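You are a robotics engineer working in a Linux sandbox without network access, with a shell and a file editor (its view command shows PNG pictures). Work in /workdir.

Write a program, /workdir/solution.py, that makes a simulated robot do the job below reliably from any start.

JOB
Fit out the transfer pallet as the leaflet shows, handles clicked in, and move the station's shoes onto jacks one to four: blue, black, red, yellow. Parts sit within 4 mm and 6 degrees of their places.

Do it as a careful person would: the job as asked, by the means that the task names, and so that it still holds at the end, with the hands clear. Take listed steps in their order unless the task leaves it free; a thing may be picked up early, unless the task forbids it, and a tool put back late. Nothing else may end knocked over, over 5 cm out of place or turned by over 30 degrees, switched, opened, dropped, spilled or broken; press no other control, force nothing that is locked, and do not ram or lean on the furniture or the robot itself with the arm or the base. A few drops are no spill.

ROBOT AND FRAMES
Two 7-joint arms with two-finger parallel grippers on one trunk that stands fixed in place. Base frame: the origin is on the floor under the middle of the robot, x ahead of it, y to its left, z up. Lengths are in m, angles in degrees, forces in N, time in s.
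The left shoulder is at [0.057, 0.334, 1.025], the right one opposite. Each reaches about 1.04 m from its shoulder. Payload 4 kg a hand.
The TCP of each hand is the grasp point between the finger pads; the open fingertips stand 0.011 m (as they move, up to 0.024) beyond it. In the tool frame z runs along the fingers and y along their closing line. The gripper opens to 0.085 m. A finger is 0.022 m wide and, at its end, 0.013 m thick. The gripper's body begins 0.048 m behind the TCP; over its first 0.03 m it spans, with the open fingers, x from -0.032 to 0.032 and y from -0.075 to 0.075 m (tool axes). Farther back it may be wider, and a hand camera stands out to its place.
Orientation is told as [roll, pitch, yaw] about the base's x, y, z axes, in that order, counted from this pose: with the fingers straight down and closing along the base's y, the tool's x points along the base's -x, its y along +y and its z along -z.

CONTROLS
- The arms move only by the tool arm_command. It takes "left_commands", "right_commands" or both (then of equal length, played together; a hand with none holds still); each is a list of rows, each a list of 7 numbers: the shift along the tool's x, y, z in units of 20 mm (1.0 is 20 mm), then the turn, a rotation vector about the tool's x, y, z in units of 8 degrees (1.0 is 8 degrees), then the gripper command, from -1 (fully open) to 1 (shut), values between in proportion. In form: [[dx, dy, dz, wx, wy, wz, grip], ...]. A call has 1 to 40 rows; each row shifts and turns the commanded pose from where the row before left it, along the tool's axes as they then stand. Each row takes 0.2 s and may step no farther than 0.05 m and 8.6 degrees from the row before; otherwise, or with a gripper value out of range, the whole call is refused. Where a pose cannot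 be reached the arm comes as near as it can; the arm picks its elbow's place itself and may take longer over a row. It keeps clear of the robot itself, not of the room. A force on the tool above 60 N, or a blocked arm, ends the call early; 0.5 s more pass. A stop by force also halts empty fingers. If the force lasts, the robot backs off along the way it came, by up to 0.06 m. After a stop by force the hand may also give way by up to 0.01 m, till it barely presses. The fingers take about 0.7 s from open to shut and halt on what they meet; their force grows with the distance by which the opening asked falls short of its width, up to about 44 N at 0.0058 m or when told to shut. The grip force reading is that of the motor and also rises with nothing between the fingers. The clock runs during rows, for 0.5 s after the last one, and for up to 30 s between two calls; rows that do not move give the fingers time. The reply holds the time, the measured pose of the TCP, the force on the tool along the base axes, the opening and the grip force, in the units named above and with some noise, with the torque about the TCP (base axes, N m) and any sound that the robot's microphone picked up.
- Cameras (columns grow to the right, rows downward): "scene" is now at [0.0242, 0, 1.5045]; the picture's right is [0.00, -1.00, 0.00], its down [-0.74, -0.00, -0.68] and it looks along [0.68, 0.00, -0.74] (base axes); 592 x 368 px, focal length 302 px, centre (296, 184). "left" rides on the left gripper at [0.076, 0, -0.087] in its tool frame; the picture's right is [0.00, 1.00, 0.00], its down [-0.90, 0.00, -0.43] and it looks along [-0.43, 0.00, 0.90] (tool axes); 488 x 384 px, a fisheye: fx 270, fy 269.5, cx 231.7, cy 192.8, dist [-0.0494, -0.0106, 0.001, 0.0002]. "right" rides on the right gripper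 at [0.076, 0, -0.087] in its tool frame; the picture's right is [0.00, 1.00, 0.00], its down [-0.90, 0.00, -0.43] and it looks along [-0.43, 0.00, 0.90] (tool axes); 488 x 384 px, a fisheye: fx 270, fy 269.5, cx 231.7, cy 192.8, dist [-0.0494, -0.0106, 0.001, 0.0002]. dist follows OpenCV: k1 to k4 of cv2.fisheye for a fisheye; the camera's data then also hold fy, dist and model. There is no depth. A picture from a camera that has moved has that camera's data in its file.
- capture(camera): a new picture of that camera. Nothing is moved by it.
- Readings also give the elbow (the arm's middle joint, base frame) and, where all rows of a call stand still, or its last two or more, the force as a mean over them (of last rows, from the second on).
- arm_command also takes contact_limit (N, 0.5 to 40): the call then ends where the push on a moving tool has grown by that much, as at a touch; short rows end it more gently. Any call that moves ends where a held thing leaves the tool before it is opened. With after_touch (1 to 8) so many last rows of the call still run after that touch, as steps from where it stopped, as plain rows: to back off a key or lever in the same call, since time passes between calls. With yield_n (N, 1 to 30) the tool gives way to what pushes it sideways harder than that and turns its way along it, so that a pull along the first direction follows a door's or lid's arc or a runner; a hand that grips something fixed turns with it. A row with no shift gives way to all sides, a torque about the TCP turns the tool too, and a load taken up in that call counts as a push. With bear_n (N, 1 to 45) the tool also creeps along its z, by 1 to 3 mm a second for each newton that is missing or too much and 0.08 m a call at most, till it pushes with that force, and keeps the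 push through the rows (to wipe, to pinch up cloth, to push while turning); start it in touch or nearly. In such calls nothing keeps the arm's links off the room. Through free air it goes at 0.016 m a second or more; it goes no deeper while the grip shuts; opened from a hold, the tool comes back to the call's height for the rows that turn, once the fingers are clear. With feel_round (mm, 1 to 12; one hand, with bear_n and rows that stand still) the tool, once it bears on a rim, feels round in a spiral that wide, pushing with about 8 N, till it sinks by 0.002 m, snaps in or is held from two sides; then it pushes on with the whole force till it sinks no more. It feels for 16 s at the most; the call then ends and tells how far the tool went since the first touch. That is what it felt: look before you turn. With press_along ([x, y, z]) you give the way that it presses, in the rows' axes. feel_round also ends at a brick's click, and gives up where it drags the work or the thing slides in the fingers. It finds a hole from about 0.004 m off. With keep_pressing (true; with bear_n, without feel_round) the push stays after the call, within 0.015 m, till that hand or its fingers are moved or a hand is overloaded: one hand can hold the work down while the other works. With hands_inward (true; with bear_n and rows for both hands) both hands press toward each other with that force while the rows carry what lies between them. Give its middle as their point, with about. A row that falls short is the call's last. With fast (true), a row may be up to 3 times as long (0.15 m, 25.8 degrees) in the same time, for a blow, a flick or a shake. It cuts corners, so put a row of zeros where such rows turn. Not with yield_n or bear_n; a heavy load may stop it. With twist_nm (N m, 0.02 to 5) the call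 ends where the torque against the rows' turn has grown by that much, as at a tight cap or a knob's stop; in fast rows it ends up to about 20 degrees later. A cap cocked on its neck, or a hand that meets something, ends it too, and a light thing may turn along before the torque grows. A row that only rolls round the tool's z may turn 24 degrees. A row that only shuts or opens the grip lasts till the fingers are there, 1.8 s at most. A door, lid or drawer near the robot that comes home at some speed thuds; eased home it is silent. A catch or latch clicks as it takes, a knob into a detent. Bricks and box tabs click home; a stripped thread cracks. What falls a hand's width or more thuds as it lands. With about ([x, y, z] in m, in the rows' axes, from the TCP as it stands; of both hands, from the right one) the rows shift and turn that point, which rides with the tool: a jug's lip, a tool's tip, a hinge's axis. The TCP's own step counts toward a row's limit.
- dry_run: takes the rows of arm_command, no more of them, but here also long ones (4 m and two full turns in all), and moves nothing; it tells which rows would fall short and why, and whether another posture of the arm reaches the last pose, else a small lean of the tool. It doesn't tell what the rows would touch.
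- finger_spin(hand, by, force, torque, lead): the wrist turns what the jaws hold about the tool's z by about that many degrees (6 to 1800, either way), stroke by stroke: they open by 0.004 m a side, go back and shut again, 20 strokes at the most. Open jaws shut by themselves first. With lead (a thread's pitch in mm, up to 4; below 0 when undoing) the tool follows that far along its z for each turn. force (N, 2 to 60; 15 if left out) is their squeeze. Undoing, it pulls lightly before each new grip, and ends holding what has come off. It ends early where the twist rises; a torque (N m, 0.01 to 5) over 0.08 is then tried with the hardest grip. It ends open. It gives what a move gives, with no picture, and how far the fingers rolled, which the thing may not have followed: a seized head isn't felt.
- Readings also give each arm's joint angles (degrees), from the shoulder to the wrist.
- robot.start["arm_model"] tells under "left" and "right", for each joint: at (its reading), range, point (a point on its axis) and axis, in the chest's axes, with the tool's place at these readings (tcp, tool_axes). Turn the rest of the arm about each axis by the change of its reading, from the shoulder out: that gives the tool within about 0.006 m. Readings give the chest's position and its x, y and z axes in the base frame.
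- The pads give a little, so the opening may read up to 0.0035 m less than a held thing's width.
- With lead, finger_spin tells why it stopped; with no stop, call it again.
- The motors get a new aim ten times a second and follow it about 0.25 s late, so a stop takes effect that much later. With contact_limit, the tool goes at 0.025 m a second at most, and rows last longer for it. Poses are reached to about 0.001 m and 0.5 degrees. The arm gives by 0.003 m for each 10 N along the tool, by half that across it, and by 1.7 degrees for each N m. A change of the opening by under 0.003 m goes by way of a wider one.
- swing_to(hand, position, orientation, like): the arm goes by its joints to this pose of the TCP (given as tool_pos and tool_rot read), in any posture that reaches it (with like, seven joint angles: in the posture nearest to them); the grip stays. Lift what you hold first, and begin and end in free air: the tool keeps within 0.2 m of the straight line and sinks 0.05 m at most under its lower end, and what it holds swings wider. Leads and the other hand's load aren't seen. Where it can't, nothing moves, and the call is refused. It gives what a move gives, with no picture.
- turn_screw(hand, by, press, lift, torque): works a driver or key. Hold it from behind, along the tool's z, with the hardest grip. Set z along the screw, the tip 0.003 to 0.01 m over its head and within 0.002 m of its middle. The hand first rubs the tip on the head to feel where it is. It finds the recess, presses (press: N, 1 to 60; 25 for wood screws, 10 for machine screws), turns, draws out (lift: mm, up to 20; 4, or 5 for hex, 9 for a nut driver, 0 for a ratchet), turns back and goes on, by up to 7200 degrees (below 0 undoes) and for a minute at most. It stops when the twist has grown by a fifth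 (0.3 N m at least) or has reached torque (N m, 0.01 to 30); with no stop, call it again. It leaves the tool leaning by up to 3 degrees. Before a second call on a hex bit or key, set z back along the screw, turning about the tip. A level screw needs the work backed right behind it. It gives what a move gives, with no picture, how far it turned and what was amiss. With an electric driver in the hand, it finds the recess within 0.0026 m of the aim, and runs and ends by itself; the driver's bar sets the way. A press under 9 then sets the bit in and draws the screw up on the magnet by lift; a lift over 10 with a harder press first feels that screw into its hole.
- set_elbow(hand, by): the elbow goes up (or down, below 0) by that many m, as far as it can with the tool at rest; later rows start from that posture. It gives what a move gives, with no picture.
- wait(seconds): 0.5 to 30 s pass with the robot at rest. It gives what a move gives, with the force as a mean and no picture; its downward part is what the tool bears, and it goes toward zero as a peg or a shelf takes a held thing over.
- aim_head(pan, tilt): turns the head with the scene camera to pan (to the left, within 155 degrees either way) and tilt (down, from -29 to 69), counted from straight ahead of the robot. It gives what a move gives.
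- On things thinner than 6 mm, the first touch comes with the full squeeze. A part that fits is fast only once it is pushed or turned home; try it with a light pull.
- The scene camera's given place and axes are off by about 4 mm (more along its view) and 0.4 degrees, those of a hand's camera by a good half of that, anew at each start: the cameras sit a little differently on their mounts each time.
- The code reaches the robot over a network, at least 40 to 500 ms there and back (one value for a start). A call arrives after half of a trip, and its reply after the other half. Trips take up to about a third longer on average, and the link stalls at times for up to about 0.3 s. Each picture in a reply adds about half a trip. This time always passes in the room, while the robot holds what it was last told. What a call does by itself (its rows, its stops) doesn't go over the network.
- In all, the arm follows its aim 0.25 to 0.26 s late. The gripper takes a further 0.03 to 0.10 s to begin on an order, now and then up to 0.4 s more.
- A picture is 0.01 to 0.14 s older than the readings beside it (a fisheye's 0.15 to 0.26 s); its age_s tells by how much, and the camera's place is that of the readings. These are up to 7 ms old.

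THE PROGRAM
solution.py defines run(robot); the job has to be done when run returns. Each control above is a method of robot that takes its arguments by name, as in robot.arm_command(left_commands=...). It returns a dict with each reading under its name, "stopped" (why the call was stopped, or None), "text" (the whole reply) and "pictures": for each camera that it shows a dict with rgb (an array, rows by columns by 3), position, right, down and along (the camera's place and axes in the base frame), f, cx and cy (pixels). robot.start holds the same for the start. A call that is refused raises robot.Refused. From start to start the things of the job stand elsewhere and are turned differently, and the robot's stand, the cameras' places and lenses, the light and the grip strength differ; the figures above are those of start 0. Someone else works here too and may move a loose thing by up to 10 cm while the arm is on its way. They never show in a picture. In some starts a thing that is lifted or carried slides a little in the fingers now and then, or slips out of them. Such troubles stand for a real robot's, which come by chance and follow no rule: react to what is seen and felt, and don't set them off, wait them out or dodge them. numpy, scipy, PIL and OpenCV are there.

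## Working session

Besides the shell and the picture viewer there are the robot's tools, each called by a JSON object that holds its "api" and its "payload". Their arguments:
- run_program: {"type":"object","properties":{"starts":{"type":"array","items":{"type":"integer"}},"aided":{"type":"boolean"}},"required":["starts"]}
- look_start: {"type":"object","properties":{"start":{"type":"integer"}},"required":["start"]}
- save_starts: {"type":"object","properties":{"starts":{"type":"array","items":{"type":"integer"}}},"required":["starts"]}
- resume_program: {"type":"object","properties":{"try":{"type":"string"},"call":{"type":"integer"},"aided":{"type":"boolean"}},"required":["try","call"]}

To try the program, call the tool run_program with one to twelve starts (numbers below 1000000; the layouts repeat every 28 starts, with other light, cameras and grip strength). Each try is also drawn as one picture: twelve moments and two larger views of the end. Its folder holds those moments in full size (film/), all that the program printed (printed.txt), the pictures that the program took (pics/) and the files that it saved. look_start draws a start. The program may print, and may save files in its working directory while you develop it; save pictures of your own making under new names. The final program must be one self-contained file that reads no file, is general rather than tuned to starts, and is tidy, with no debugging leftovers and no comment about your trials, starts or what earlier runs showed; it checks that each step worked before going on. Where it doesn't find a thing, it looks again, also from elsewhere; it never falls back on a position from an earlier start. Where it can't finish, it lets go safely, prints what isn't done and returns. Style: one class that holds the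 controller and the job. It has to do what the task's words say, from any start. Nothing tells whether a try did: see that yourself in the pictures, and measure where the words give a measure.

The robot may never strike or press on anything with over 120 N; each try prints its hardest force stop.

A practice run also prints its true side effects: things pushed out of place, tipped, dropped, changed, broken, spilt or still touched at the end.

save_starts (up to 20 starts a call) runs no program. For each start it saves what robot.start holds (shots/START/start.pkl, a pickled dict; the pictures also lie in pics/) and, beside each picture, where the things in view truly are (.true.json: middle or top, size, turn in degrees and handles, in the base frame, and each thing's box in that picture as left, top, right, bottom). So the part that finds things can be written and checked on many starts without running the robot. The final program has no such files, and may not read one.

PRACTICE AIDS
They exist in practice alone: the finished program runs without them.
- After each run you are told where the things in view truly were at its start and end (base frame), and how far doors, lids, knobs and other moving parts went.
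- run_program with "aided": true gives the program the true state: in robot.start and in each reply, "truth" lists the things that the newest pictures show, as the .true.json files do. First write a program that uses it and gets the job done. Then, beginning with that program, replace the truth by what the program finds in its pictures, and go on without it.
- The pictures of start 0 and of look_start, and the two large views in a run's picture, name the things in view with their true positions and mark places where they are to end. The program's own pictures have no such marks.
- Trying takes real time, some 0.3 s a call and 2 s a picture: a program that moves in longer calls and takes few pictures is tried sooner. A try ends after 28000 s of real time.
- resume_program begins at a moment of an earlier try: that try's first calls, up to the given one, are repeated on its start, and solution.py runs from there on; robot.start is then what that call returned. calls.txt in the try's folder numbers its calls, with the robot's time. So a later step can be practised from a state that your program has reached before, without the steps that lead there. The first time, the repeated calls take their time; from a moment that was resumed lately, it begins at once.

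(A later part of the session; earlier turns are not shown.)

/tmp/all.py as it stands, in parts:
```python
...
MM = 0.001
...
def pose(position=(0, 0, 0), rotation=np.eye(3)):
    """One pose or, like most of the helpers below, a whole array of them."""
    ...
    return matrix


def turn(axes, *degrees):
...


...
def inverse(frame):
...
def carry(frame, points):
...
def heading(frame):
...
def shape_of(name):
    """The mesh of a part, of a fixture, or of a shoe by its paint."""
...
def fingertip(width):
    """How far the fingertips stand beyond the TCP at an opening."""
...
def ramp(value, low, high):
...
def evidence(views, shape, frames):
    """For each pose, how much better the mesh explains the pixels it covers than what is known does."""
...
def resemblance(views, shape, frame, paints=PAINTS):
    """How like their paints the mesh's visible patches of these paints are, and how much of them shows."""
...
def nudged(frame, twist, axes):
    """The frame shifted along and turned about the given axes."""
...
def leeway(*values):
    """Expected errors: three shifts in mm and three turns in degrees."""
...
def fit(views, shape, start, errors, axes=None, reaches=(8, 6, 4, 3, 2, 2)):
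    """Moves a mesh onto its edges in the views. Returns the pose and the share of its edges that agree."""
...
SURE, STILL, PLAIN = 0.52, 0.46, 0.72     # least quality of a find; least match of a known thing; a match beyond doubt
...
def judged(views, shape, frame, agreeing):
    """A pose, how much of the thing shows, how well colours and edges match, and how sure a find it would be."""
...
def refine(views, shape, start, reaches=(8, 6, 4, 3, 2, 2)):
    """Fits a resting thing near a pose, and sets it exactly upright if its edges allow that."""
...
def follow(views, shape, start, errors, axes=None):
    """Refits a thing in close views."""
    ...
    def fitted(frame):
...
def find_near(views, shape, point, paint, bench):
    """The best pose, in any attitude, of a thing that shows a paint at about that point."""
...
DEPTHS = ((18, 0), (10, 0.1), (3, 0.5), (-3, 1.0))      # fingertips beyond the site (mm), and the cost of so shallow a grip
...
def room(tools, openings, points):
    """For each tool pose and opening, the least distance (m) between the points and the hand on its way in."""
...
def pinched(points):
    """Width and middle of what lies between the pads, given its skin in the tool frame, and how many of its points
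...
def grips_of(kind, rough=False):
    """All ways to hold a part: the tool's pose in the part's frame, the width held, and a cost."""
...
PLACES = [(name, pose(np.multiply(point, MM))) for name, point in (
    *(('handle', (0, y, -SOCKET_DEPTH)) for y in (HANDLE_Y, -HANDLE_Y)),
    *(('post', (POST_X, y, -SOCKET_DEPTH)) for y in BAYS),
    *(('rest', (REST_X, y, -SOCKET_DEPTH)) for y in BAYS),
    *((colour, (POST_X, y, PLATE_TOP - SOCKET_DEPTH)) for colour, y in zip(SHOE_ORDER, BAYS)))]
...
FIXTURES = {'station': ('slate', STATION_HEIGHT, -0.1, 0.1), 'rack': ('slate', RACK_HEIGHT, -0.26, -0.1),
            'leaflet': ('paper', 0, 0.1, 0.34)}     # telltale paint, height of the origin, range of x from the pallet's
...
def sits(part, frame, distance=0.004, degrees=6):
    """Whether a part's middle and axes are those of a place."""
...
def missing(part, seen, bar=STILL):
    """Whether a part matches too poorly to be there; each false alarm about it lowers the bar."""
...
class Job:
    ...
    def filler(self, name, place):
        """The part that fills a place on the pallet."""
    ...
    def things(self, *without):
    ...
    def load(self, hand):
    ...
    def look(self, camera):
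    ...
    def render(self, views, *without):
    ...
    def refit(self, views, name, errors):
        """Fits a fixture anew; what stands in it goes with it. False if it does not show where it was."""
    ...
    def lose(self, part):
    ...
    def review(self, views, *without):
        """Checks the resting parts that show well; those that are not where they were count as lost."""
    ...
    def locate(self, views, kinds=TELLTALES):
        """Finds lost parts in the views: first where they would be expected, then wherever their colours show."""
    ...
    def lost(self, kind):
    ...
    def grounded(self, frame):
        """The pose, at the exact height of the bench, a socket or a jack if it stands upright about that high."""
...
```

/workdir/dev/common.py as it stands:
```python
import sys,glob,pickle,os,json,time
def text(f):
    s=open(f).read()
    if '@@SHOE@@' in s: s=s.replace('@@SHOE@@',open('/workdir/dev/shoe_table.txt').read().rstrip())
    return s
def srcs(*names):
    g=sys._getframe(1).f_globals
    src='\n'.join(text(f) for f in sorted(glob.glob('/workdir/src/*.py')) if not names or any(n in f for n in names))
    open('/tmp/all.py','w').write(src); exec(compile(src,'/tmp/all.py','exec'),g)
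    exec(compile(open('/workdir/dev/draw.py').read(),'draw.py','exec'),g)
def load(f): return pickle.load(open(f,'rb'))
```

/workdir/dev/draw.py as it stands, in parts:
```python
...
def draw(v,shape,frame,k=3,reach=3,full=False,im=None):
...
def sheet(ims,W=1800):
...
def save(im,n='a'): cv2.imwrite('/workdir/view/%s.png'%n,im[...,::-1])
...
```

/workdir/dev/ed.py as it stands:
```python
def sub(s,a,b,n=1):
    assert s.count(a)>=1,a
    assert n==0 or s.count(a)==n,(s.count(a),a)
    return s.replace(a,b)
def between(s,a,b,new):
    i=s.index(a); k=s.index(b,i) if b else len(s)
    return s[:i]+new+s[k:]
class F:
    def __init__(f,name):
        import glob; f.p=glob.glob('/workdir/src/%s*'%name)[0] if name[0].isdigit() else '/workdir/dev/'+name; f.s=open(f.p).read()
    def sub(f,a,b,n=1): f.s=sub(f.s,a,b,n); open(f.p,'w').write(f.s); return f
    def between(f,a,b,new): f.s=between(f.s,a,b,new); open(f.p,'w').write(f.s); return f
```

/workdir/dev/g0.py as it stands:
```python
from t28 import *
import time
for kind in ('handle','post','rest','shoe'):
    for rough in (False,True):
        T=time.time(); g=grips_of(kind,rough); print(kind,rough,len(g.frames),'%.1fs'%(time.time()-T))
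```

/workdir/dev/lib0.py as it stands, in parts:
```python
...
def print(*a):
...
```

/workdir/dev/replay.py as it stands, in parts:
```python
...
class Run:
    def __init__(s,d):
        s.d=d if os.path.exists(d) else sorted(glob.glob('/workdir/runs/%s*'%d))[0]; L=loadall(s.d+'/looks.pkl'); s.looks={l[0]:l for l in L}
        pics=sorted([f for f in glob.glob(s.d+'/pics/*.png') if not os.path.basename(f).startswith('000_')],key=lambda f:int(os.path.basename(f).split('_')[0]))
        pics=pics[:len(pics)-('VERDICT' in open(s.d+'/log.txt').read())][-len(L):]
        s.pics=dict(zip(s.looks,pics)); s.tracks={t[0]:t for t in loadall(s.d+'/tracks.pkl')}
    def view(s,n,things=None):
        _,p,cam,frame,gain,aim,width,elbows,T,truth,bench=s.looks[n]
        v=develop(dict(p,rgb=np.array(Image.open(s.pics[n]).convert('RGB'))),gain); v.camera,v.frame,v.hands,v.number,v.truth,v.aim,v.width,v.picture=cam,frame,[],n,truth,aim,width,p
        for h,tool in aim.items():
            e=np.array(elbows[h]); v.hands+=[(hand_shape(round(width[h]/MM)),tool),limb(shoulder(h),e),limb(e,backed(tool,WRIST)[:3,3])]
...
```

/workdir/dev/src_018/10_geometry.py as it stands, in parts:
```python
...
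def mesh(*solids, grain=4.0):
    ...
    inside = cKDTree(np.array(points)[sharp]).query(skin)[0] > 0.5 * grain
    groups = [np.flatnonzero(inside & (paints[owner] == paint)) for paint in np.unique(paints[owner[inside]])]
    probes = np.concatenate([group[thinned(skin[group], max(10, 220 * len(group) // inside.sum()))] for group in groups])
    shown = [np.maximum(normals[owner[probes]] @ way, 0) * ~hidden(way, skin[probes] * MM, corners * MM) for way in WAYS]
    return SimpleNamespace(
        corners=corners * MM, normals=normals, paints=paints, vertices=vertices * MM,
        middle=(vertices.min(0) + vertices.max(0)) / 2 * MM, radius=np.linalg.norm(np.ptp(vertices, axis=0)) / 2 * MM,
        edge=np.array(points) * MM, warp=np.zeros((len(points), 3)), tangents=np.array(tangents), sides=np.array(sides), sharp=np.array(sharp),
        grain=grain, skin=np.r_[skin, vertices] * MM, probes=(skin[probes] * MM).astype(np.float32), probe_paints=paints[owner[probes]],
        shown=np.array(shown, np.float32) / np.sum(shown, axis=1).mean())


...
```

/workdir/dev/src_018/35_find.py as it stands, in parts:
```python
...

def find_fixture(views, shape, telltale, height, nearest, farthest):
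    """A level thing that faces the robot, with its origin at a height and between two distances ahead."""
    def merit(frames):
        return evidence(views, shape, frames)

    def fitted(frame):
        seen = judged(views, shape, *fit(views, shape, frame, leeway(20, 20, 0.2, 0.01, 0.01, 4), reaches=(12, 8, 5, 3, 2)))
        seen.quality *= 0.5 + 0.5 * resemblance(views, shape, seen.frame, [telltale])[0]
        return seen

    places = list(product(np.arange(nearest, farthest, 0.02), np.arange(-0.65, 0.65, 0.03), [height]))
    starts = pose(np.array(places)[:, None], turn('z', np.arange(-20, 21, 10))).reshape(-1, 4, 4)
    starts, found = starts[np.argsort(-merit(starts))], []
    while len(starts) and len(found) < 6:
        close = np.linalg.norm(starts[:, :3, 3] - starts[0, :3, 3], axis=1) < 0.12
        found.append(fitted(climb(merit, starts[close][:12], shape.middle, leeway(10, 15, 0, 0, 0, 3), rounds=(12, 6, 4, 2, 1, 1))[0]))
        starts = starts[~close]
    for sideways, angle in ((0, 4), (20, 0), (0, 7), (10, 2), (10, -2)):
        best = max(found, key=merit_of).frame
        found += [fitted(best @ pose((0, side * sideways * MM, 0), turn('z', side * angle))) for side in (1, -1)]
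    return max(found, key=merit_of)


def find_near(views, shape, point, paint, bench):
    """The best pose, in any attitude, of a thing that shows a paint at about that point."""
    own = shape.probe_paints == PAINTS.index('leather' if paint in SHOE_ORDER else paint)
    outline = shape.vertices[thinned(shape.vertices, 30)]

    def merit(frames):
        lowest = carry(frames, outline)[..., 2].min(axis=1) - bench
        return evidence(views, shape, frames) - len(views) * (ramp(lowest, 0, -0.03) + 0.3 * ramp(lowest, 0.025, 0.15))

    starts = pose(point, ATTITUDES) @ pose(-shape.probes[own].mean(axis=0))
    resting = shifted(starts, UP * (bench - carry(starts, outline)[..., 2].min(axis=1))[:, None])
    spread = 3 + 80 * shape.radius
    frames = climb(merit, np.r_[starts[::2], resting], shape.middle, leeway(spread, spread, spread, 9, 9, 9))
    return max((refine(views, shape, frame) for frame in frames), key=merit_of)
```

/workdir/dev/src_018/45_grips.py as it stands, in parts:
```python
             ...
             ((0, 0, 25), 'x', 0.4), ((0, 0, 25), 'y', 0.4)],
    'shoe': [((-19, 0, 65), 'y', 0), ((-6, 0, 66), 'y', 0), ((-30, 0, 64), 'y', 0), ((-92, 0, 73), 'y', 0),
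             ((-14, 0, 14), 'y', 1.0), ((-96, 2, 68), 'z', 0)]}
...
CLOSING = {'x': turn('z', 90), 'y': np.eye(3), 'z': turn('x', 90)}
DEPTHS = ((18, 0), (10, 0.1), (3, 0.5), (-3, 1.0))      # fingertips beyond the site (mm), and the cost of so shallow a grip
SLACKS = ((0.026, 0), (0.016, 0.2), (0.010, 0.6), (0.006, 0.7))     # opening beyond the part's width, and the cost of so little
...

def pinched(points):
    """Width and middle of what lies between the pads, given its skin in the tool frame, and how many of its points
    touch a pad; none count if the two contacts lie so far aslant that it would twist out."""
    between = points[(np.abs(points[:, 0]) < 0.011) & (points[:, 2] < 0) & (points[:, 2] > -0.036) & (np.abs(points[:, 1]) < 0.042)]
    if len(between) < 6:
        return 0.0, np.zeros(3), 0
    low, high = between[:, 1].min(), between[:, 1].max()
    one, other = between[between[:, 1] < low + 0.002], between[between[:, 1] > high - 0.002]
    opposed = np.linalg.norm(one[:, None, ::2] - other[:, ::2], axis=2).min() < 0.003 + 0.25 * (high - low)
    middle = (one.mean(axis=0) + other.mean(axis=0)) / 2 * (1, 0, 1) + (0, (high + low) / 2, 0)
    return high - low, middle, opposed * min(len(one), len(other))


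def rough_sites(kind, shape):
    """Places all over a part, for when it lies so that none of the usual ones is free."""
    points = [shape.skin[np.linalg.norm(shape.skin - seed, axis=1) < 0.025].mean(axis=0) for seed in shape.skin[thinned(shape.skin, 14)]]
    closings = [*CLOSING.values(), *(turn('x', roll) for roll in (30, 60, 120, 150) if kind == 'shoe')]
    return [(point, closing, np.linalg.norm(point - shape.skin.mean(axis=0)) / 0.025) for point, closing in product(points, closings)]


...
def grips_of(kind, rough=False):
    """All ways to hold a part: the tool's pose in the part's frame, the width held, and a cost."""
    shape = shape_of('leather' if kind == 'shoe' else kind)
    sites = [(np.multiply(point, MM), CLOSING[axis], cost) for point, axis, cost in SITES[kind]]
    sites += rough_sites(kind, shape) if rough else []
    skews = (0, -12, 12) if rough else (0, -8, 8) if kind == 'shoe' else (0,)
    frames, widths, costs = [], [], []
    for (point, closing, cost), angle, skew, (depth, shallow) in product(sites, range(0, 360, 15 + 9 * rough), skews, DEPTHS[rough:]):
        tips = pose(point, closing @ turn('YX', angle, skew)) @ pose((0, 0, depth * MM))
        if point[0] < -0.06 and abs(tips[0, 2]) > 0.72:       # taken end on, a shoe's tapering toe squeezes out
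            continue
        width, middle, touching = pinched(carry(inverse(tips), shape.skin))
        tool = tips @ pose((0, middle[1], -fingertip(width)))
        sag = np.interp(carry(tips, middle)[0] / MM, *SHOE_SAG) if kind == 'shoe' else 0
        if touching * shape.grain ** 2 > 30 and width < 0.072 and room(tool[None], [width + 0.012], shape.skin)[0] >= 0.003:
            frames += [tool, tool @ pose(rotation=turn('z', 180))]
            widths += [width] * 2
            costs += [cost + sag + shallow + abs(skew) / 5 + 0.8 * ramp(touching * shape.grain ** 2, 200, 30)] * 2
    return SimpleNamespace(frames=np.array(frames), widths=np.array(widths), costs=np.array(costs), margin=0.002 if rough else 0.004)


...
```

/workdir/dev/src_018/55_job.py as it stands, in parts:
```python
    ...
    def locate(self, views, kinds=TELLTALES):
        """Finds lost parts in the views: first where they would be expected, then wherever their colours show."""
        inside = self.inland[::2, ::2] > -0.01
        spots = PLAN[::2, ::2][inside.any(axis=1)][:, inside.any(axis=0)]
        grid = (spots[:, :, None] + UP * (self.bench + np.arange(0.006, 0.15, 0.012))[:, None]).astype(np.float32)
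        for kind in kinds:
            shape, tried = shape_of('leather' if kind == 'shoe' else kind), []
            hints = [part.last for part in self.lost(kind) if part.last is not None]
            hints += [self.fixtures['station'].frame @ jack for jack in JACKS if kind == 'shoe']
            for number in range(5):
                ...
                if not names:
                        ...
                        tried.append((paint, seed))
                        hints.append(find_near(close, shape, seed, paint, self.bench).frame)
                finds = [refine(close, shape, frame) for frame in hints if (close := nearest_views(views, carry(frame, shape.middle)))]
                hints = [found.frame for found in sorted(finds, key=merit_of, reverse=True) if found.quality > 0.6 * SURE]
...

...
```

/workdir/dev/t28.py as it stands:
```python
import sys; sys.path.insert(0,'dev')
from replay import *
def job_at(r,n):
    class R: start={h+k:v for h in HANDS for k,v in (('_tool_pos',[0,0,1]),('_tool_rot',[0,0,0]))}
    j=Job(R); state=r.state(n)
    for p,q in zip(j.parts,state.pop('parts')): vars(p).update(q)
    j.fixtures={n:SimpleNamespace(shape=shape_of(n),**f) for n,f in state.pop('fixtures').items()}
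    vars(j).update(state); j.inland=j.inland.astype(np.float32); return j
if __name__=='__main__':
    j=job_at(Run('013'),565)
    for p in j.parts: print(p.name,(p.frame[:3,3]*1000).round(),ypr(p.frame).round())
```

```bash
cd /workdir/dev && cat > e1.py <<'E'
from ed import *
f=F('10')
f.sub("grain=grain, skin=np.r_[skin, vertices] * MM, probes=", "grain=grain, skin=np.r_[skin, vertices] * MM, skin_normals=np.r_[normals[owner], 0 * vertices],\n        probes=")
f=F('45')
f.between("    'shoe': [((-19", "DEPTHS =", """    'shoe': [*(((x, 0, 65), closing, 0.6 * (closing == 'aslant')) for x in (-6, -18, -30) for closing in ('waist', 'aslant')),
             ((-92, 0, 73), 'y', 0), ((-14, 0, 14), 'y', 1.0), ((-96, 2, 68), 'z', 0)]}
CLOSING = {'x': turn('z', 90), 'y': np.eye(3), 'z': turn('x', 90), 'waist': turn('z', 3.5), 'aslant': turn('ZX', 3.5, 7)}
SHOE_SAG = ((-120, -95, -75, -58, -46, -34, -26, -18, -8, 10),      # the x (mm) at which the pads touch a shoe, and the cost of
            (6.0, 4.0, 3.5, 6.0, 1.0, 0.0, 0.0, 0.5, 2.5, 6.0))     # the sagging or squeezing out that comes of it
""")
f.between("def pinched(", "def rough_sites", '''def pinched(shape, tips):
    """Width and middle of what lies between the pads when the fingertips are at a pose, and how much of it (square mm)
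    lies flat on a pad; none counts if the two contacts are so far aslant that it would twist out."""
    points, facing = carry(inverse(tips), shape.skin), shape.skin_normals @ tips[:3, 1]
    between = (np.abs(points[:, 0]) < 0.011) & (points[:, 2] < 0) & (points[:, 2] > -0.036) & (np.abs(points[:, 1]) < 0.042)
    if between.sum() < 6:
        return 0.0, np.zeros(3), 0
    low, high = points[between, 1].min(), points[between, 1].max()
    one, other = between & (points[:, 1] < low + 0.002), between & (points[:, 1] > high - 0.002)
    opposed = np.linalg.norm(points[one, None, ::2] - points[other, ::2], axis=2).min() < 0.003 + 0.25 * (high - low)
    middle = (points[one].mean(axis=0) + points[other].mean(axis=0)) / 2 * (1, 0, 1) + (0, (high + low) / 2, 0)
    return high - low, middle, opposed * min((facing[one] < -0.88).sum(), (facing[other] > 0.88).sum()) * shape.grain ** 2


''')
f.sub("closings = [*CLOSING.values(), *(turn","closings = [*(CLOSING[axis] for axis in 'xyz'), *(turn")
f.between("    skews = (0, -12, 12) if rough", "    return SimpleNamespace(frames=np.array(frames)", '''    angles, skews = (range(0, 360, 24), (0, -12, 12)) if rough else (range(0, 360, 10 if kind == 'shoe' else 15), (0,))
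    frames, widths, costs = [], [], []
    for (point, closing, cost), angle, skew, (depth, shallow) in product(sites, angles, skews, DEPTHS[rough:]):
        tips = pose(point, closing @ turn('YX', angle, skew)) @ pose((0, 0, depth * MM))
        if point[0] < -0.06 and abs(tips[0, 2]) > 0.72:       # taken end on, a shoe's tapering toe squeezes out
            continue
        width, middle, touching = pinched(shape, tips)
        tool = tips @ pose((0, middle[1], -fingertip(width)))
        if kind == 'shoe':
            cost += np.interp(carry(tips, middle)[0] / MM, *SHOE_SAG) + 1.5 * ramp(abs(tips[0, 2]), 0.5, 0.15)
        if touching > 20 and width < 0.072 and room(tool[None], [width + 0.012], shape.skin)[0] >= 0.003:
            frames += [tool, tool @ pose(rotation=turn('z', 180))]
            widths += [width] * 2
            costs += [cost + shallow + abs(skew) / 5 + 0.8 * ramp(touching, 160, 20)] * 2
''')
E
python3 e1.py && python3 g0.py && cat > g1.py <<'E'
from t28 import *
g=grips_of('shoe'); sh=shape_of('leather')
rows=[]
for k in range(0,len(g.frames),2):
    f=g.frames[k]; tips=f@pose((0,0,fingertip(g.widths[k]))); w,mid,t=pinched(sh,tips)
    rows.append((g.costs[k],(tips[:3,3]*1000).round(),f[:3,2].round(2),f[:3,1].round(2),round(w*1000),(carry(tips,mid)*1000).round(),t))
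rows.sort(key=lambda r:r[0])
seen=set()
for r in rows:
    key=(round(np.degrees(np.arctan2(r[2][0],-r[2][2]))/10),tuple(np.abs(r[3]).round(1)),r[5][0]<-60,r[5][2]<35)
    if key in seen: continue
    seen.add(key)
    if r[0]<5.5 and (abs(r[3][2])<0.1 or abs(r[3][2])>0.5 or r[2][2]<-0.5): print('%.1f'%r[0],key[0]*10,*r[1:])
E
python3 g1.py | head -70
```

```text
handle False 960 1.7s
handle True 4534 5.4s
post False 660 1.1s
post True 5274 7.4s
rest False 974 0.8s
rest True 6296 4.3s
shoe False 1310 1.7s
shoe True 3164 8.8s
0.0 -30 [-39.  -2.  49.] [-0.5  -0.03 -0.87] [-0.06  1.    0.  ] 43 [-31.  -2.  62.] 464.0
0.1 30 [-25.  -1.  56.] [ 0.5   0.03 -0.87] [-0.06  1.    0.  ] 43 [-32.  -2.  65.] 400.0
0.1 -40 [-36.  -2.  57.] [-0.64 -0.04 -0.77] [-0.06  1.    0.  ] 43 [-26.  -1.  66.] 400.0
0.1 -50 [-38.  -2.  59.] [-0.76 -0.05 -0.64] [-0.06  1.    0.  ] 43 [-25.  -1.  65.] 416.0
0.2 -60 [-39.  -2.  60.] [-0.86 -0.05 -0.5 ] [-0.06  1.    0.  ] 44 [-24.  -2.  66.] 400.0
0.3 150 [-25.  -1.  74.] [0.5  0.03 0.87] [-0.06  1.    0.  ] 44 [-37.  -1.  60.] 224.0
0.4 -70 [-39.  -3.  62.] [-0.94 -0.06 -0.34] [-0.06  1.    0.  ] 44 [-21.  -2.  66.] 432.0
0.5 -80 [-40.  -3.  63.] [-0.98 -0.06 -0.17] [-0.06  1.    0.  ] 44 [-20.  -2.  65.] 496.0
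0.5 140 [-16.  -1.  67.] [0.64 0.04 0.77] [-0.06  1.    0.  ] 42 [-26.  -2.  57.] 480.0
0.5 -90 [-40.  -3.  65.] [-1.   -0.06 -0.  ] [-0.06  1.    0.  ] 43 [-19.  -2.  65.] 512.0
0.5 -100 [-40.  -3.  67.] [-0.98 -0.06  0.17] [-0.06  1.    0.  ] 43 [-19.  -2.  63.] 544.0
0.6 -30 [-39.  -0.  49.] [-0.51  0.07 -0.86] [-0.06  0.99  0.12] 43 [-30.  -1.  64.] 352.0
0.7 20 [-24.  -1.  48.] [ 0.34  0.02 -0.94] [-0.06  1.    0.  ] 43 [-29.  -2.  61.] 448.0
0.7 -20 [-36.  -2.  48.] [-0.34 -0.02 -0.94] [-0.06  1.    0.  ] 43 [-31.  -2.  61.] 480.0
0.7 -40 [-36.  -1.  57.] [-0.65  0.05 -0.76] [-0.06  0.99  0.12] 43 [-26.  -1.  68.] 288.0
0.7 30 [-25.  -0.  56.] [ 0.49  0.14 -0.86] [-0.06  0.99  0.12] 44 [-33.  -2.  67.] 208.0
0.8 40 [-16.  -1.  63.] [ 0.64  0.04 -0.77] [-0.06  1.    0.  ] 42 [-21.  -1.  68.] 336.0
0.8 -50 [-38.  -1.  58.] [-0.77  0.03 -0.64] [-0.06  0.99  0.12] 43 [-24.  -1.  68.] 336.0
1.2 -110 [-35.  -3.  71.] [-0.94 -0.06  0.34] [-0.06  1.    0.  ] 44 [-15.  -1.  64.] 560.0
1.2 160 [-29.  -1.  68.] [0.34 0.02 0.94] [-0.06  1.    0.  ] 43 [-34.  -2.  58.] 384.0
1.2 130 [-20.  -0.  63.] [0.76 0.05 0.64] [-0.06  1.    0.  ] 43 [-37.  -1.  53.] 176.0
1.2 40 [-16.  -1.  63.] [ 0.64  0.13 -0.76] [-0.06  0.99  0.12] 42 [-24.  -2.  69.] 368.0
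1.2 -20 [-36.   0.  48.] [-0.35  0.09 -0.93] [-0.06  0.99  0.12] 43 [-29.  -1.  64.] 416.0
1.3 20 [-24.   1.  48.] [ 0.33  0.14 -0.93] [-0.06  0.99  0.12] 43 [-30.  -2.  63.] 384.0
1.4 -10 [-33.  -2.  47.] [-0.17 -0.01 -0.98] [-0.06  1.    0.  ] 43 [-30.  -2.  61.] 464.0
1.4 10 [-27.  -1.  47.] [ 0.17  0.01 -0.98] [-0.06  1.    0.  ] 43 [-29.  -2.  62.] 448.0
1.5 100 [-4. -0. 16.] [0.98 0.   0.17] [0. 1. 0.] 27 [-20.  -0.  21.] 240.0
1.5 0 [-30.  -2.  47.] [ 0.  0. -1.] [-0.06  1.    0.  ] 43 [-30.  -2.  61.] 480.0
1.5 110 [-11.   0.  15.] [0.94 0.   0.34] [0. 1. 0.] 25 [-26.   0.  14.] 240.0
1.6 180 [-30.  -2.  75.] [0. 0. 1.] [-0.06  1.    0.  ] 43 [-30.  -2.  61.] 512.0
1.7 120 [-11.  -0.  16.] [0.87 0.   0.5 ] [0. 1. 0.] 25 [-23.  -0.  14.] 240.0
1.7 -160 [-29.  -2.  62.] [-0.34 -0.02  0.94] [-0.06  1.    0.  ] 41 [-26.  -1.  53.] 352.0
1.9 -170 [-30.  -2.  68.] [-0.17 -0.01  0.98] [-0.06  1.    0.  ] 43 [-28.  -2.  58.] 384.0
1.9 170 [-29.  -2.  68.] [0.17 0.01 0.98] [-0.06  1.    0.  ] 43 [-32.  -2.  58.] 368.0
2.0 -10 [-33.   0.  47.] [-0.18  0.11 -0.98] [-0.06  0.99  0.12] 43 [-30.  -1.  63.] 352.0
2.0 130 [-12.  -0.  16.] [0.77 0.   0.64] [0. 1. 0.] 25 [-18.  -0.  13.] 208.0
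2.0 10 [-27.   1.  47.] [ 0.17  0.13 -0.98] [-0.06  0.99  0.12] 43 [-30.  -1.  63.] 352.0
2.0 -140 [-26.  -0.  28.] [-0.64  0.    0.77] [0. 1. 0.] 29 [-15.  -0.  26.] 192.0
2.1 0 [-30.   1.  47.] [-0.01  0.12 -0.99] [-0.06  0.99  0.12] 43 [-30.  -1.  63.] 320.0
2.1 -120 [-27.  -2.  70.] [-0.86 -0.05  0.5 ] [-0.06  1.    0.  ] 44 [-10.  -1.  61.] 576.0
2.1 -150 [-23.  -0.  30.] [-0.5   0.    0.87] [0. 1. 0.] 29 [-15.  -0.  27.] 160.0
2.2 150 [-13.   0.  17.] [0.5  0.   0.87] [0. 1. 0.] 23 [-17.   0.   9.] 304.0
2.2 -130 [-28.  -0.  26.] [-0.77  0.    0.64] [0. 1. 0.] 28 [-15.  -0.  23.] 208.0
2.2 140 [-12.  -0.  16.] [0.64 0.   0.77] [0. 1. 0.] 24 [-17.  -0.  12.] 176.0
2.3 -120 [-30.  -0.  23.] [-0.87  0.    0.5 ] [0. 1. 0.] 27 [-14.  -0.  21.] 240.0
2.3 -110 [-31.  -0.  20.] [-0.94  0.    0.34] [0. 1. 0.] 27 [-14.  -0.  20.] 304.0
2.6 -80 [-32.  -0.  11.] [-0.98  0.   -0.17] [0. 1. 0.] 27 [-12.  -0.  20.] 288.0
2.7 -160 [-20.  -0.  31.] [-0.34  0.    0.94] [0. 1. 0.] 29 [-16.  -0.  26.] 176.0
2.8 -90 [-32.  -0.  14.] [-1.  0. -0.] [0. 1. 0.] 27 [-11.  -0.  20.] 256.0
2.9 -100 [-32.  -0.  17.] [-0.98  0.    0.17] [0. 1. 0.] 27 [-11.  -0.  20.] 272.0
3.1 -130 [-20.  -2.  67.] [-0.76 -0.05  0.64] [-0.06  1.    0.  ] 44 [-7. -1. 59.] 512.0
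3.1 -150 [-16.  -1.  62.] [-0.5  -0.03  0.87] [-0.06  1.    0.  ] 44 [-10.  -1.  56.] 240.0
3.2 160 [-15.  -0.  11.] [0.34 0.   0.94] [0. 1. 0.] 22 [-18.  -0.   6.] 288.0
3.7 -140 [-16.  -1.  63.] [-0.64 -0.04  0.77] [-0.06  1.    0.  ] 44 [-7. -1. 57.] 320.0
3.7 -170 [-17.  -0.  32.] [-0.17  0.    0.98] [0. 1. 0.] 29 [-14.  -0.  25.] 176.0
3.8 170 [-11.  -0.  32.] [0.17 0.   0.98] [0. 1. 0.] 29 [-13.  -0.  26.] 224.0
3.9 180 [-14.  -1.  32.] [0. 0. 1.] [0. 1. 0.] 29 [-13.  -1.  26.] 160.0
4.0 40 [-80.   2.  59.] [ 0.64  0.   -0.77] [0. 1. 0.] 66 [-94.   2.  73.] 304.0
4.0 30 [-83.   2.  57.] [ 0.5   0.   -0.87] [0. 1. 0.] 66 [-93.   2.  73.] 288.0
4.0 -30 [-101.    2.   57.] [-0.5   0.   -0.87] [0. 1. 0.] 66 [-94.   2.  73.] 288.0
4.0 150 [-83.   2.  89.] [0.5  0.   0.87] [0. 1. 0.] 66 [-94.   2.  73.] 288.0
4.0 140 [-80.   2.  87.] [0.64 0.   0.77] [0. 1. 0.] 66 [-94.   2.  73.] 304.0
4.0 -40 [-104.    2.   59.] [-0.64  0.   -0.77] [0. 1. 0.] 66 [-94.   2.  73.] 304.0
4.1 90 [-91.  -7.  67.] [ 0.5  -0.87  0.  ] [0. 0. 1.] 39 [-95.   6.  67.] 160.0
4.4 -70 [-23.   0.  11.] [-0.94  0.   -0.34] [0. 1. 0.] 29 [-4.  0. 24.] 192.0
4.6 160 [-86.   2.  90.] [0.34 0.   0.94] [0. 1. 0.] 65 [-93.   2.  73.] 288.0
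4.6 -20 [-98.   2.  56.] [-0.34  0.   -0.94] [0. 1. 0.] 65 [-93.   2.  73.] 288.0
4.6 20 [-86.   2.  56.] [ 0.34  0.   -0.94] [0. 1. 0.] 66 [-93.   2.  73.] 272.0
4.6 -90 [-99.  11.  66.] [-0.34  0.94 -0.  ] [0. 0. 1.] 39 [-90.  -5.  66.] 160.0
5.3 -10 [-95.   2.  55.] [-0.17  0.   -0.98] [0. 1. 0.] 65 [-93.   2.  73.] 272.0
```

```bash
cd /workdir/dev && cat > e2.py <<'E'
from ed import *
f=F('35')
f.sub('''def find_fixture(views''','''def hop(fitted, best, shape, errors, tries):
    """Improves a find by fitting it anew from starts that are scattered about the best pose so far."""
    for twist in np.random.default_rng(tries).normal(size=(tries, 6)) * errors:
        best = max(best, fitted(nudged(best.frame, twist, pose(carry(best.frame, shape.middle)))), key=merit_of)
    return best


def polish(views, shape, start):
    """Fits a resting thing that may lie or lean well off a pose."""
    best = refine(views, shape, start)
    if 0.5 * SURE < best.quality and best.match < PLAIN:
        best = hop(lambda frame: refine(views, shape, frame), best, shape, leeway(4, 4, 3, 6, 6, 6), 10)
    return best


def find_fixture(views''')
f.between("    for sideways, angle in ((0, 4)", "def find_near", '''    return hop(fitted, max(found, key=merit_of), shape, leeway(12, 15, 0, 0, 0, 5), 24)


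''')
f.sub("    return max((refine(views, shape, frame) for frame in frames), key=merit_of)", "    return max((refine(views, shape, frame) for frame in frames), key=merit_of).frame")
f=F('55')
f.sub("hints.append(find_near(close, shape, seed, paint, self.bench).frame)","hints.append(find_near(close, shape, seed, paint, self.bench))")
f.sub("finds = [refine(close, shape, frame) for","finds = [polish(close, shape, frame) for")
E
python3 e2.py; cat > t41.py <<'E'
"""fixtures from the survey views of runs"""
from t28 import *
import time
for name in sys.argv[1:]:
    r=Run(name); n0=int(sorted(glob.glob(r.d+'/state*.z'))[0][-6:-2]); j=job_at(r,n0)
    views=[r.view(n) for n in list(r.looks)[:9]]
    for v in views: v.frame=v.frame@j.mounts[v.camera]
    x=j.fixtures['pallet'].frame[0,3]
    T=[t for v in views for t in v.truth or [] if 'leaflet' in t['name']]
    out=name
    for nm in ('leaflet','station','rack'):
        tell,h,a,b=FIXTURES[nm]; t=time.time()
        f=find_fixture(j.render(views,j.fixtures[nm]),shape_of(nm),tell,j.bench+h*MM,x+a,x+b)
        p=carry(f.frame,(0.086*(nm=='leaflet'),0,0)); o=carry(j.fixtures[nm].frame,(0.086*(nm=='leaflet'),0,0))
        out+=' | %s %s %.1f q%.2f (old %s %.1f) %.0fs'%(nm[:3],(p[:2]*1000).round(),heading(f.frame),f.quality,(o[:2]*1000).round(),heading(j.fixtures[nm].frame),time.time()-t)
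    print(out,(T[0]['centre'][:2],T[0]['yaw']) if T else '',flush=True)
E
(python3 t41.py 018_start125 018_start117 018_start118 018_start112 & python3 t41.py 018_start123 018_start128 018_start133 018_start134; wait)
```

```text
018_start125 | lea [1048.   80.] -29.5 q0.48 (old [1076.   25.] -20.3) 4s | sta [759. 186.] -0.2 q0.63 (old [759. 185.] -0.1) 38s | rac [593. -48.] 0.1 q0.74 (old [593. -48.] 0.1) 9s ([1.034, 0.015], -101.0)
018_start123 | lea [1271. -655.] -19.7 q0.61 (old [992.  50.] -9.3) 3s | sta [ 782. -258.] -5.8 q0.14 (old [758. 185.] 0.3) 49s | rac [567. 641.] 0.7 q0.08 (old [594. -47.] 0.0) 5s ([1.005, 0.047], -95.0)
018_start117 | lea [1042.  -69.] 8.7 q0.72 (old [1043.  -69.] 8.6) 4s | sta [759. 135.] -0.3 q0.65 (old [759. 135.] -0.2) 38s | rac [ 593. -102.] 0.0 q0.80 (old [ 593. -103.] -0.0) 8s ([1.044, -0.067], -81.0)
018_start128 | lea [1244. -438.] -15.3 q0.61 (old [1025.  -42.] -1.6) 4s | sta [ 780. -182.] -14.6 q0.14 (old [759. 185.] -0.4) 40s | rac [571. 441.] 0.1 q0.07 (old [594. -47.] 0.0) 4s ([1.025, -0.04], -92.0)
018_start118 | lea [1038. -148.] -11.3 q0.78 (old [1039. -148.] -11.3) 5s | sta [758. 186.] -0.2 q0.65 (old [758. 185.] -0.0) 27s | rac [593. -46.] 0.1 q0.81 (old [593. -47.] 0.1) 8s ([1.041, -0.149], -101.0)
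018_start133 | lea [1077.  -22.] -2.6 q0.77 (old [1077.  -22.] -2.6) 5s | sta [759. 185.] -0.2 q0.64 (old [759. 185.] 0.1) 27s | rac [593. -51.] 0.0 q0.80 (old [593. -45.] 0.1) 6s ([1.076, -0.023], -93.0)
018_start112 | lea [1054.  -81.] 8.2 q0.79 (old [1054.  -82.] 8.2) 3s | sta [758. 236.] -0.4 q0.61 (old [759. 236.] -0.3) 25s | rac [593.  -3.] 0.1 q0.76 (old [593.  -3.] 0.1) 7s ([1.055, -0.08], -82.0)
018_start134 | lea [1028. -242.] -17.7 q0.80 (old [1029. -242.] -17.7) 5s | sta [759.  85.] -0.2 q0.63 (old [759.  85.] 0.0) 28s | rac [ 593. -152.] 0.1 q0.82 (old [ 593. -148.] 0.1) 5s 
```

```bash
cd /workdir/dev && for s in 123 128 125; do ls ../runs/018_start$s/pics/*.png | wc -l; ls ../runs/018_start$s/pics/*.png | head -5 | xargs -n1 basename | tr '\n' ' '; python3 -c "
from replay import *
r=Run('018_start$s'); print(len(r.looks), [(n,r.looks[n][2],os.path.basename(r.pics[n])) for n in list(r.looks)[:2]])"; tail -2 ../runs/018_start$s/log.txt | cut -c1-100; done; cat draw.py
```

```text
228
000_left.png 000_right.png 000_scene.png 008_scene.png 011_left.png 223 [(6, 'scene', '011_left.png'), (9, 'left', '015_left.png')]
VERDICT han 1/0/0 han 1/0/0 pos 1/1/0 pos 87/1/0! pos 0/0/0 pos 0/0/0 res 0/1/0 res 0/0/0 res 2/0/2 
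END calls 923 t 1798 real 2152 cpu 465
316
000_left.png 000_right.png 000_scene.png 006_scene.png 009_left.png 311 [(4, 'scene', '009_left.png'), (7, 'left', '013_left.png')]
VERDICT han 1/0/0 han 1/0/0 pos 0/1/0 pos 0/0/0 pos 0/1/0 pos 0/0/0 res 0/0/0 res 1/0/0 res 1/0/0 re
END calls 1207 t 2642 real 2773 cpu 335
423
000_left.png 000_right.png 000_scene.png 008_scene.png 011_left.png 419 [(6, 'scene', '008_scene.png'), (9, 'left', '011_left.png')]
VERDICT han 1/0/0 han 1/0/0 pos 0/0/0 pos 1/0/0 pos 0/0/0 pos 1/1/0 res 0/0/0 res 1/1/1 res 0/0/0 re
END calls 1557 t 3792 real 3945 cpu 1079
np.set_printoptions(precision=2,suppress=True,linewidth=200)
def draw(v,shape,frame,k=3,reach=3,full=False,im=None):
    m=edge_matches(v,shape,frame,reach)
    px=project(v,carry(frame,shape.vertices)); lo=np.maximum(px.min(0)-12,0).astype(int); hi=np.maximum((px.max(0)+12).astype(int),lo+4)
    lo=np.minimum(lo,np.array(v.image.shape[1::-1])-4)
    if full: lo=np.zeros(2,int); hi=np.array([9999,9999])
    if im is None: im=cv2.resize(np.clip(v.image,0,255).astype(np.uint8)[lo[1]:hi[1],lo[0]:hi[0]],None,fx=k,fy=k,interpolation=cv2.INTER_CUBIC)
    if m:
        for p,w in zip(project(v,m.points),m.weight):
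            cv2.circle(im,tuple(((p-lo+0.5)*k-0.5).round().astype(int)),1 if k>1.2 else 0,(0,255,255) if w>0.3 else (255,0,255),-1)
    return im
def sheet(ims,W=1800):
    rows=[[]]
    for i in ims:
        i=i[:,:W]
        if sum(a.shape[1] for a in rows[-1])+i.shape[1]>W: rows.append([])
        rows[-1].append(i)
    out=[]
    for r in rows:
        h=max(a.shape[0] for a in r); a=np.hstack([np.pad(a,((0,h-a.shape[0]),(0,0),(0,0))) for a in r]); out.append(np.pad(a,((0,0),(0,W-a.shape[1]),(0,0))))
    return np.vstack(out)
def save(im,n='a'): cv2.imwrite('/workdir/view/%s.png'%n,im[...,::-1])

def rawview(p,gain=np.ones(3,np.float32)):
    v=develop(p,gain); v.camera=h=p['camera']
    cam=pose(p['position'],Rotation.from_matrix(np.array([p['right'],p['down'],p['along']]).T).as_matrix())
    tools=dict(p['measured'])
    if h in tools:
        t=cam@inverse(CAMERA); t[:3,3]=(t[:3,3]+tools[h][:3,3])/2; tools[h]=t; cam=t@CAMERA
    v.frame=v.raw=cam; v.hands=[(hand_shape(round(p['width'][a]*1000)),tools[a]) for a in tools]; v.truth=p.get('truth'); return v
PAL=np.array([(160,130,92),(60,0,60),(255,0,0),(255,128,0),(255,255,0),(0,160,0),(120,255,200),(0,0,255),(0,0,0),(70,70,90),(200,200,220),(128,128,128),(255,255,255)],np.float32)
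def classes(v):
    c=v.colours[:13].astype(np.float32).copy(); c[1]=110; c[11]*=0.9; c[8]*=1.02; return PAL[c.argmax(0)].astype(np.uint8)
def rgb(v): return np.clip(v.image,0,255).astype(np.uint8)
```

```bash
cd /workdir/dev && python3 - <<'E'
from ed import *
F('replay.py').sub("s.pics=dict(zip(s.looks,pics));","s.pics=dict(zip(s.looks,pics))\n        for off in (2,3,1,0,4):\n            named={n:'%s/pics/%03d_%s.png'%(s.d,n+off,l[2]) for n,l in s.looks.items()}\n            if all(map(os.path.exists,named.values())): s.pics=named; break\n       ")
E
cat > t42.py <<'E'
from t28 import *
r=Run('018_start125'); n0=int(sorted(glob.glob(r.d+'/state*.z'))[0][-6:-2]); j=job_at(r,n0)
views=[r.view(n) for n in list(r.looks)[:9]]
for v in views: v.frame=v.frame@j.mounts[v.camera]
j.render(views,j.fixtures['leaflet']); sh=shape_of('leaflet')
true=pose((1.034,0.015,j.bench),turn('z',-11))@pose((-0.086,0,0)); bad=pose((1.048,0.080,j.bench),turn('z',-29.5))@pose((-0.086,0,0))
for f in (true,bad,j.fixtures['leaflet'].frame):
    s=judged(views,sh,*fit(views,sh,f,leeway(20,20,0.2,.01,.01,4),reaches=(12,8,5,3,2))); print(carry(s.frame,(0.086,0,0)),heading(s.frame),{k:round(float(v),2) for k,v in vars(s).items() if k!='frame'},evidence(views,sh,s.frame[None]))
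save(sheet([draw(views[k],sh,f,k=0.9,full=True) for f in (true,bad) for k in (0,3,7)]))
E
python3 t42.py
```

```text
[1.03 0.02 0.74] -10.675154014257261 {'covered': 2.03, 'like': 1.0, 'agreeing': 0.7, 'match': 0.85, 'quality': 0.74} [1.24]
[1.05 0.08 0.74] -29.406093238178343 {'covered': 1.98, 'like': 0.99, 'agreeing': 0.18, 'match': 0.58, 'quality': 0.48} [1.2]
[1.07 0.02 0.74] -21.12719438022871 {'covered': 1.8, 'like': 0.98, 'agreeing': 0.24, 'match': 0.61, 'quality': 0.49} [0.97]
```

View /workdir/view/a.png

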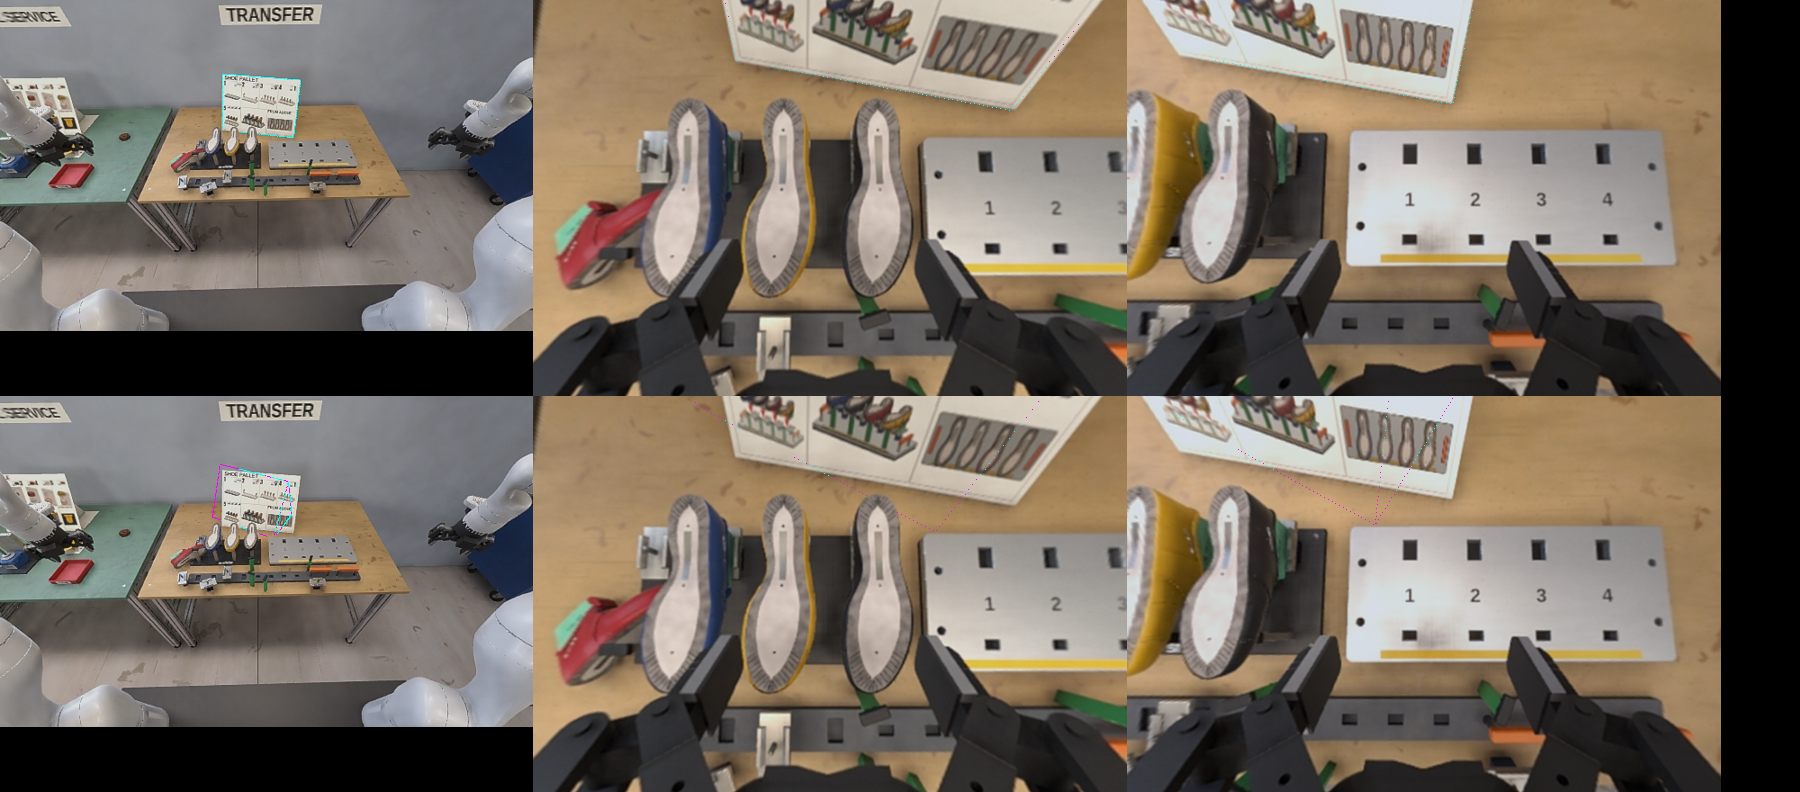

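```bash
cd /workdir/dev && python3 - <<'E'
from ed import *
f=F('35')
f.sub("    for twist in np.random.default_rng(tries).normal(size=(tries, 6)) * errors:\n","    for twist in np.random.default_rng(tries).normal(size=(tries, 6)) * errors * np.resize((1.5, 1, 0.6), (tries, 1)):\n")
f.sub("    return hop(fitted, max(found, key=merit_of), shape, leeway(12, 15, 0, 0, 0, 5), 24)","    return hop(fitted, max(found, key=merit_of), shape, leeway(15, 25, 0, 0, 0, 7), 90 if telltale == 'paper' else 6)")
E
sed -i "s/for nm in ('leaflet','station','rack')/for nm in os.environ.get('FX','leaflet').split()/" t41.py
(python3 t41.py 018_start125 018_start117 018_start118 018_start112 017_start12 017_start2 & python3 t41.py 018_start123 018_start128 018_start133 018_start134 017_start27 017_start9; wait) 2>&1 | cut -c1-200
```

```text
018_start123 | lea [1271. -657.] -20.2 q0.62 (old [992.  50.] -9.3) 7s ([1.005, 0.047], -95.0)
018_start125 | lea [1033.   17.] -10.7 q0.77 (old [1076.   25.] -20.3) 9s ([1.034, 0.015], -101.0)
018_start128 | lea [1245. -437.] -15.7 q0.62 (old [1025.  -42.] -1.6) 7s ([1.025, -0.04], -92.0)
018_start117 | lea [1042.  -69.] 8.6 q0.74 (old [1043.  -69.] 8.6) 10s ([1.044, -0.067], -81.0)
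018_start133 | lea [1077.  -22.] -2.5 q0.77 (old [1077.  -22.] -2.6) 9s ([1.076, -0.023], -93.0)
018_start118 | lea [1037. -148.] -11.2 q0.81 (old [1039. -148.] -11.3) 8s ([1.041, -0.149], -101.0)
018_start134 | lea [1028. -242.] -17.7 q0.80 (old [1029. -242.] -17.7) 8s 
Traceback (most recent call last):
  File "/workdir/dev/t41.py", line 5, in <module>
    r=Run(name); n0=int(sorted(glob.glob(r.d+'/state*.z'))[0][-6:-2]); j=job_at(r,n0)
                        ~~~~~~~~~~~~~~~~~~~~~~~~~~~~~~~~~~^^^
IndexError: list index out of range
018_start112 | lea [1054.  -81.] 8.2 q0.78 (old [1054.  -82.] 8.2) 10s ([1.055, -0.08], -82.0)
Traceback (most recent call last):
  File "/workdir/dev/t41.py", line 5, in <module>
    r=Run(name); n0=int(sorted(glob.glob(r.d+'/state*.z'))[0][-6:-2]); j=job_at(r,n0)
                        ~~~~~~~~~~~~~~~~~~~~~~~~~~~~~~~~~~^^^
IndexError: list index out of range
```

```bash
cd /workdir/dev && python3 - <<'E'
from ed import *
F('replay.py').between("        pics=sorted([f for f","s.tracks={t[0]","""        byplace={}
        for f in sorted(glob.glob(s.d+'/pics/*.png'),key=lambda f:int(os.path.basename(f).split('_')[0])):
            byplace.setdefault(os.path.basename(f).split('_')[1][:-4],[]).append(int(os.path.basename(f).split('_')[0]))
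        s.pics,off={},2
        for n,l in s.looks.items():
            k=min(byplace[l[2]],key=lambda k:abs(k-n-off)+1000*(k==0)) if s.pics or n<100 else [k for k in byplace[l[2]] if k][0]
            off=k-n; s.pics[n]='%s/pics/%03d_%s.png'%(s.d,k,l[2])
        """)
E
python3 -c "
from replay import *
for nm in ('018_start123','018_start128','018_start125','019_start118'):
    r=Run(nm); print(nm,sorted({int(os.path.basename(f).split('_')[0])-n for n,f in r.pics.items()}), max(np.abs(np.array(json.load(open(f[:-4]+'.json'))['position'])-r.looks[n][1]['position']).max() for n,f in r.pics.items()))
"; python3 t41.py 018_start123 018_start128
```

```text
018_start123 [2, 3, 4, 5, 6, 7, 8, 9, 10, 12, 13, 14, 15, 16, 17, 18, 20, 22, 23, 25, 26, 27, 28, 29, 30, 31, 32, 33, 34, 35, 36, 37, 38, 39, 40, 41, 42, 43, 44, 45, 46, 47, 48, 49, 50, 51, 52, 53, 54, 55, 56, 57, 58, 59] 0.0
018_start128 [2, 3, 4, 5, 6, 7, 8, 9, 10, 11, 12, 13, 14, 15, 16, 17, 18, 19, 20, 21, 22, 23, 24, 25, 26, 27, 29, 30, 31, 32, 33, 34, 35, 36, 37, 38, 39, 40, 41, 42, 43, 44, 45, 46, 47, 48, 49, 50, 51, 52, 53, 54, 55, 56, 57, 58, 59, 60, 61, 62, 63, 64, 65, 66] 0.0
018_start125 [2, 3, 4, 5, 6, 7, 8, 9, 10, 11, 12, 13, 14, 15, 16, 17, 18, 19, 21, 23, 24, 25, 26, 27, 28, 29, 30, 31, 32, 33, 34, 35, 36, 37, 38, 39, 40, 41, 42, 43, 44, 45, 46, 47, 48, 49, 50, 51, 52, 53, 54, 55, 56, 57, 58, 59, 60, 61] 0.0
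019_start118 [3, 4, 5, 6, 8, 10, 11, 15, 16, 17, 19, 20, 21, 23, 24, 25, 26, 27, 28, 29, 30, 31, 32, 33, 35, 36, 37, 38, 39, 40, 41, 42, 43] 0.0
018_start123 | lea [1003.   48.] -5.1 q0.75 (old [992.  50.] -9.3) 9s ([1.005, 0.047], -95.0)
018_start128 | lea [1025.  -42.] -1.6 q0.76 (old [1025.  -42.] -1.6) 8s ([1.025, -0.04], -92.0)
```

```bash
cd /workdir/dev && cat > e3.py <<'E'
from ed import *
f=F('55')
f.between("    def refit(self, views", "    def lose(self", '''    def refit(self, views, name, errors):
        """Fits a fixture anew, and looks for it if it does not show where it was; what stands in the pallet goes with it."""
        fixture = self.fixtures[name]
        seen = judged(views, fixture.shape, *fit(self.render(views, fixture), fixture.shape, fixture.frame, errors, reaches=(6, 4, 3, 2, 2)))
        if seen.match < STILL and seen.covered > 0.15:
            views = self.render([*views, self.look('scene')], fixture)
            x, _, height = fixture.frame[:3, 3]
            seen = find_fixture(views, fixture.shape, FIXTURES[name][0], height, x - 0.12, x + 0.12)
        if seen.match > STILL and seen.quality > 0.35:
            for part in [self.filler(*place) for place in PLACES if name == 'pallet']:
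                if part:
                    part.frame = seen.frame @ inverse(fixture.frame) @ part.frame
            fixture.frame = seen.frame

''')
f.between("    def review(self, views", "    def locate(self", '''    def review(self, views, *without):
        """Checks the resting parts that show well. Those that have moved a little are placed anew; those that are gone count
        as lost, unless a lost shoe may be hiding them."""
        self.render(views)
        for part in self.things(*self.fixtures.values(), *without)[::-1]:
            close = [view for view in views if np.linalg.norm(view.frame[:3, 3] - part.frame[:3, 3]) < 0.42]
            if not close or part.hand or resemblance(close, part.shape, part.frame)[1] < 0.4 or self.under_shoe(part, 'seated'):
                continue
            seen = judged(close, part.shape, *fit(self.render(close, part), part.shape, part.frame, leeway(*[0.15] * 6), reaches=(3, 2)))
            if seen.match < PLAIN:
                other = polish(close, part.shape, part.frame) if len(close) > 2 else follow(close, part.shape, part.frame, leeway(2, 2, 2, 1.5, 1.5, 2))
                if len(close) > 2 and other.match > max(seen.match + 0.1, 0.55) and not sits(part, other.frame, 0.003, 4):
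                    part.frame = self.grounded(other.frame)
                elif missing(part, other, STILL - 0.15 * self.under_shoe(part)) and missing(part, seen) and (part.kind == 'shoe' or not self.lost('shoe')):
                    self.lose(part)
            self.render(close)

''')
E
grep -n "refit" ../src/*.py; grep -h "refit" ../runs/018_start1*/log.txt | awk '{print $2,$3}' | sort | uniq -c
```

```text
../src/55_job.py:204:        self.refit(views, 'station', leeway(5, 5, 1, 0.01, 0.01, 2))
../src/55_job.py:206:    def refit(self, views, name, errors):
../src/55_job.py:320:        self.refit(views, 'pallet', leeway(2, 2, 1, 0.01, 0.01, 0.5))
../src/55_job.py:511:                self.refit([view], target.base, leeway(1.5, 1.5, 0.5, 0.01, 0.01, 0.2))
    124 pallet True
     42 station True
```

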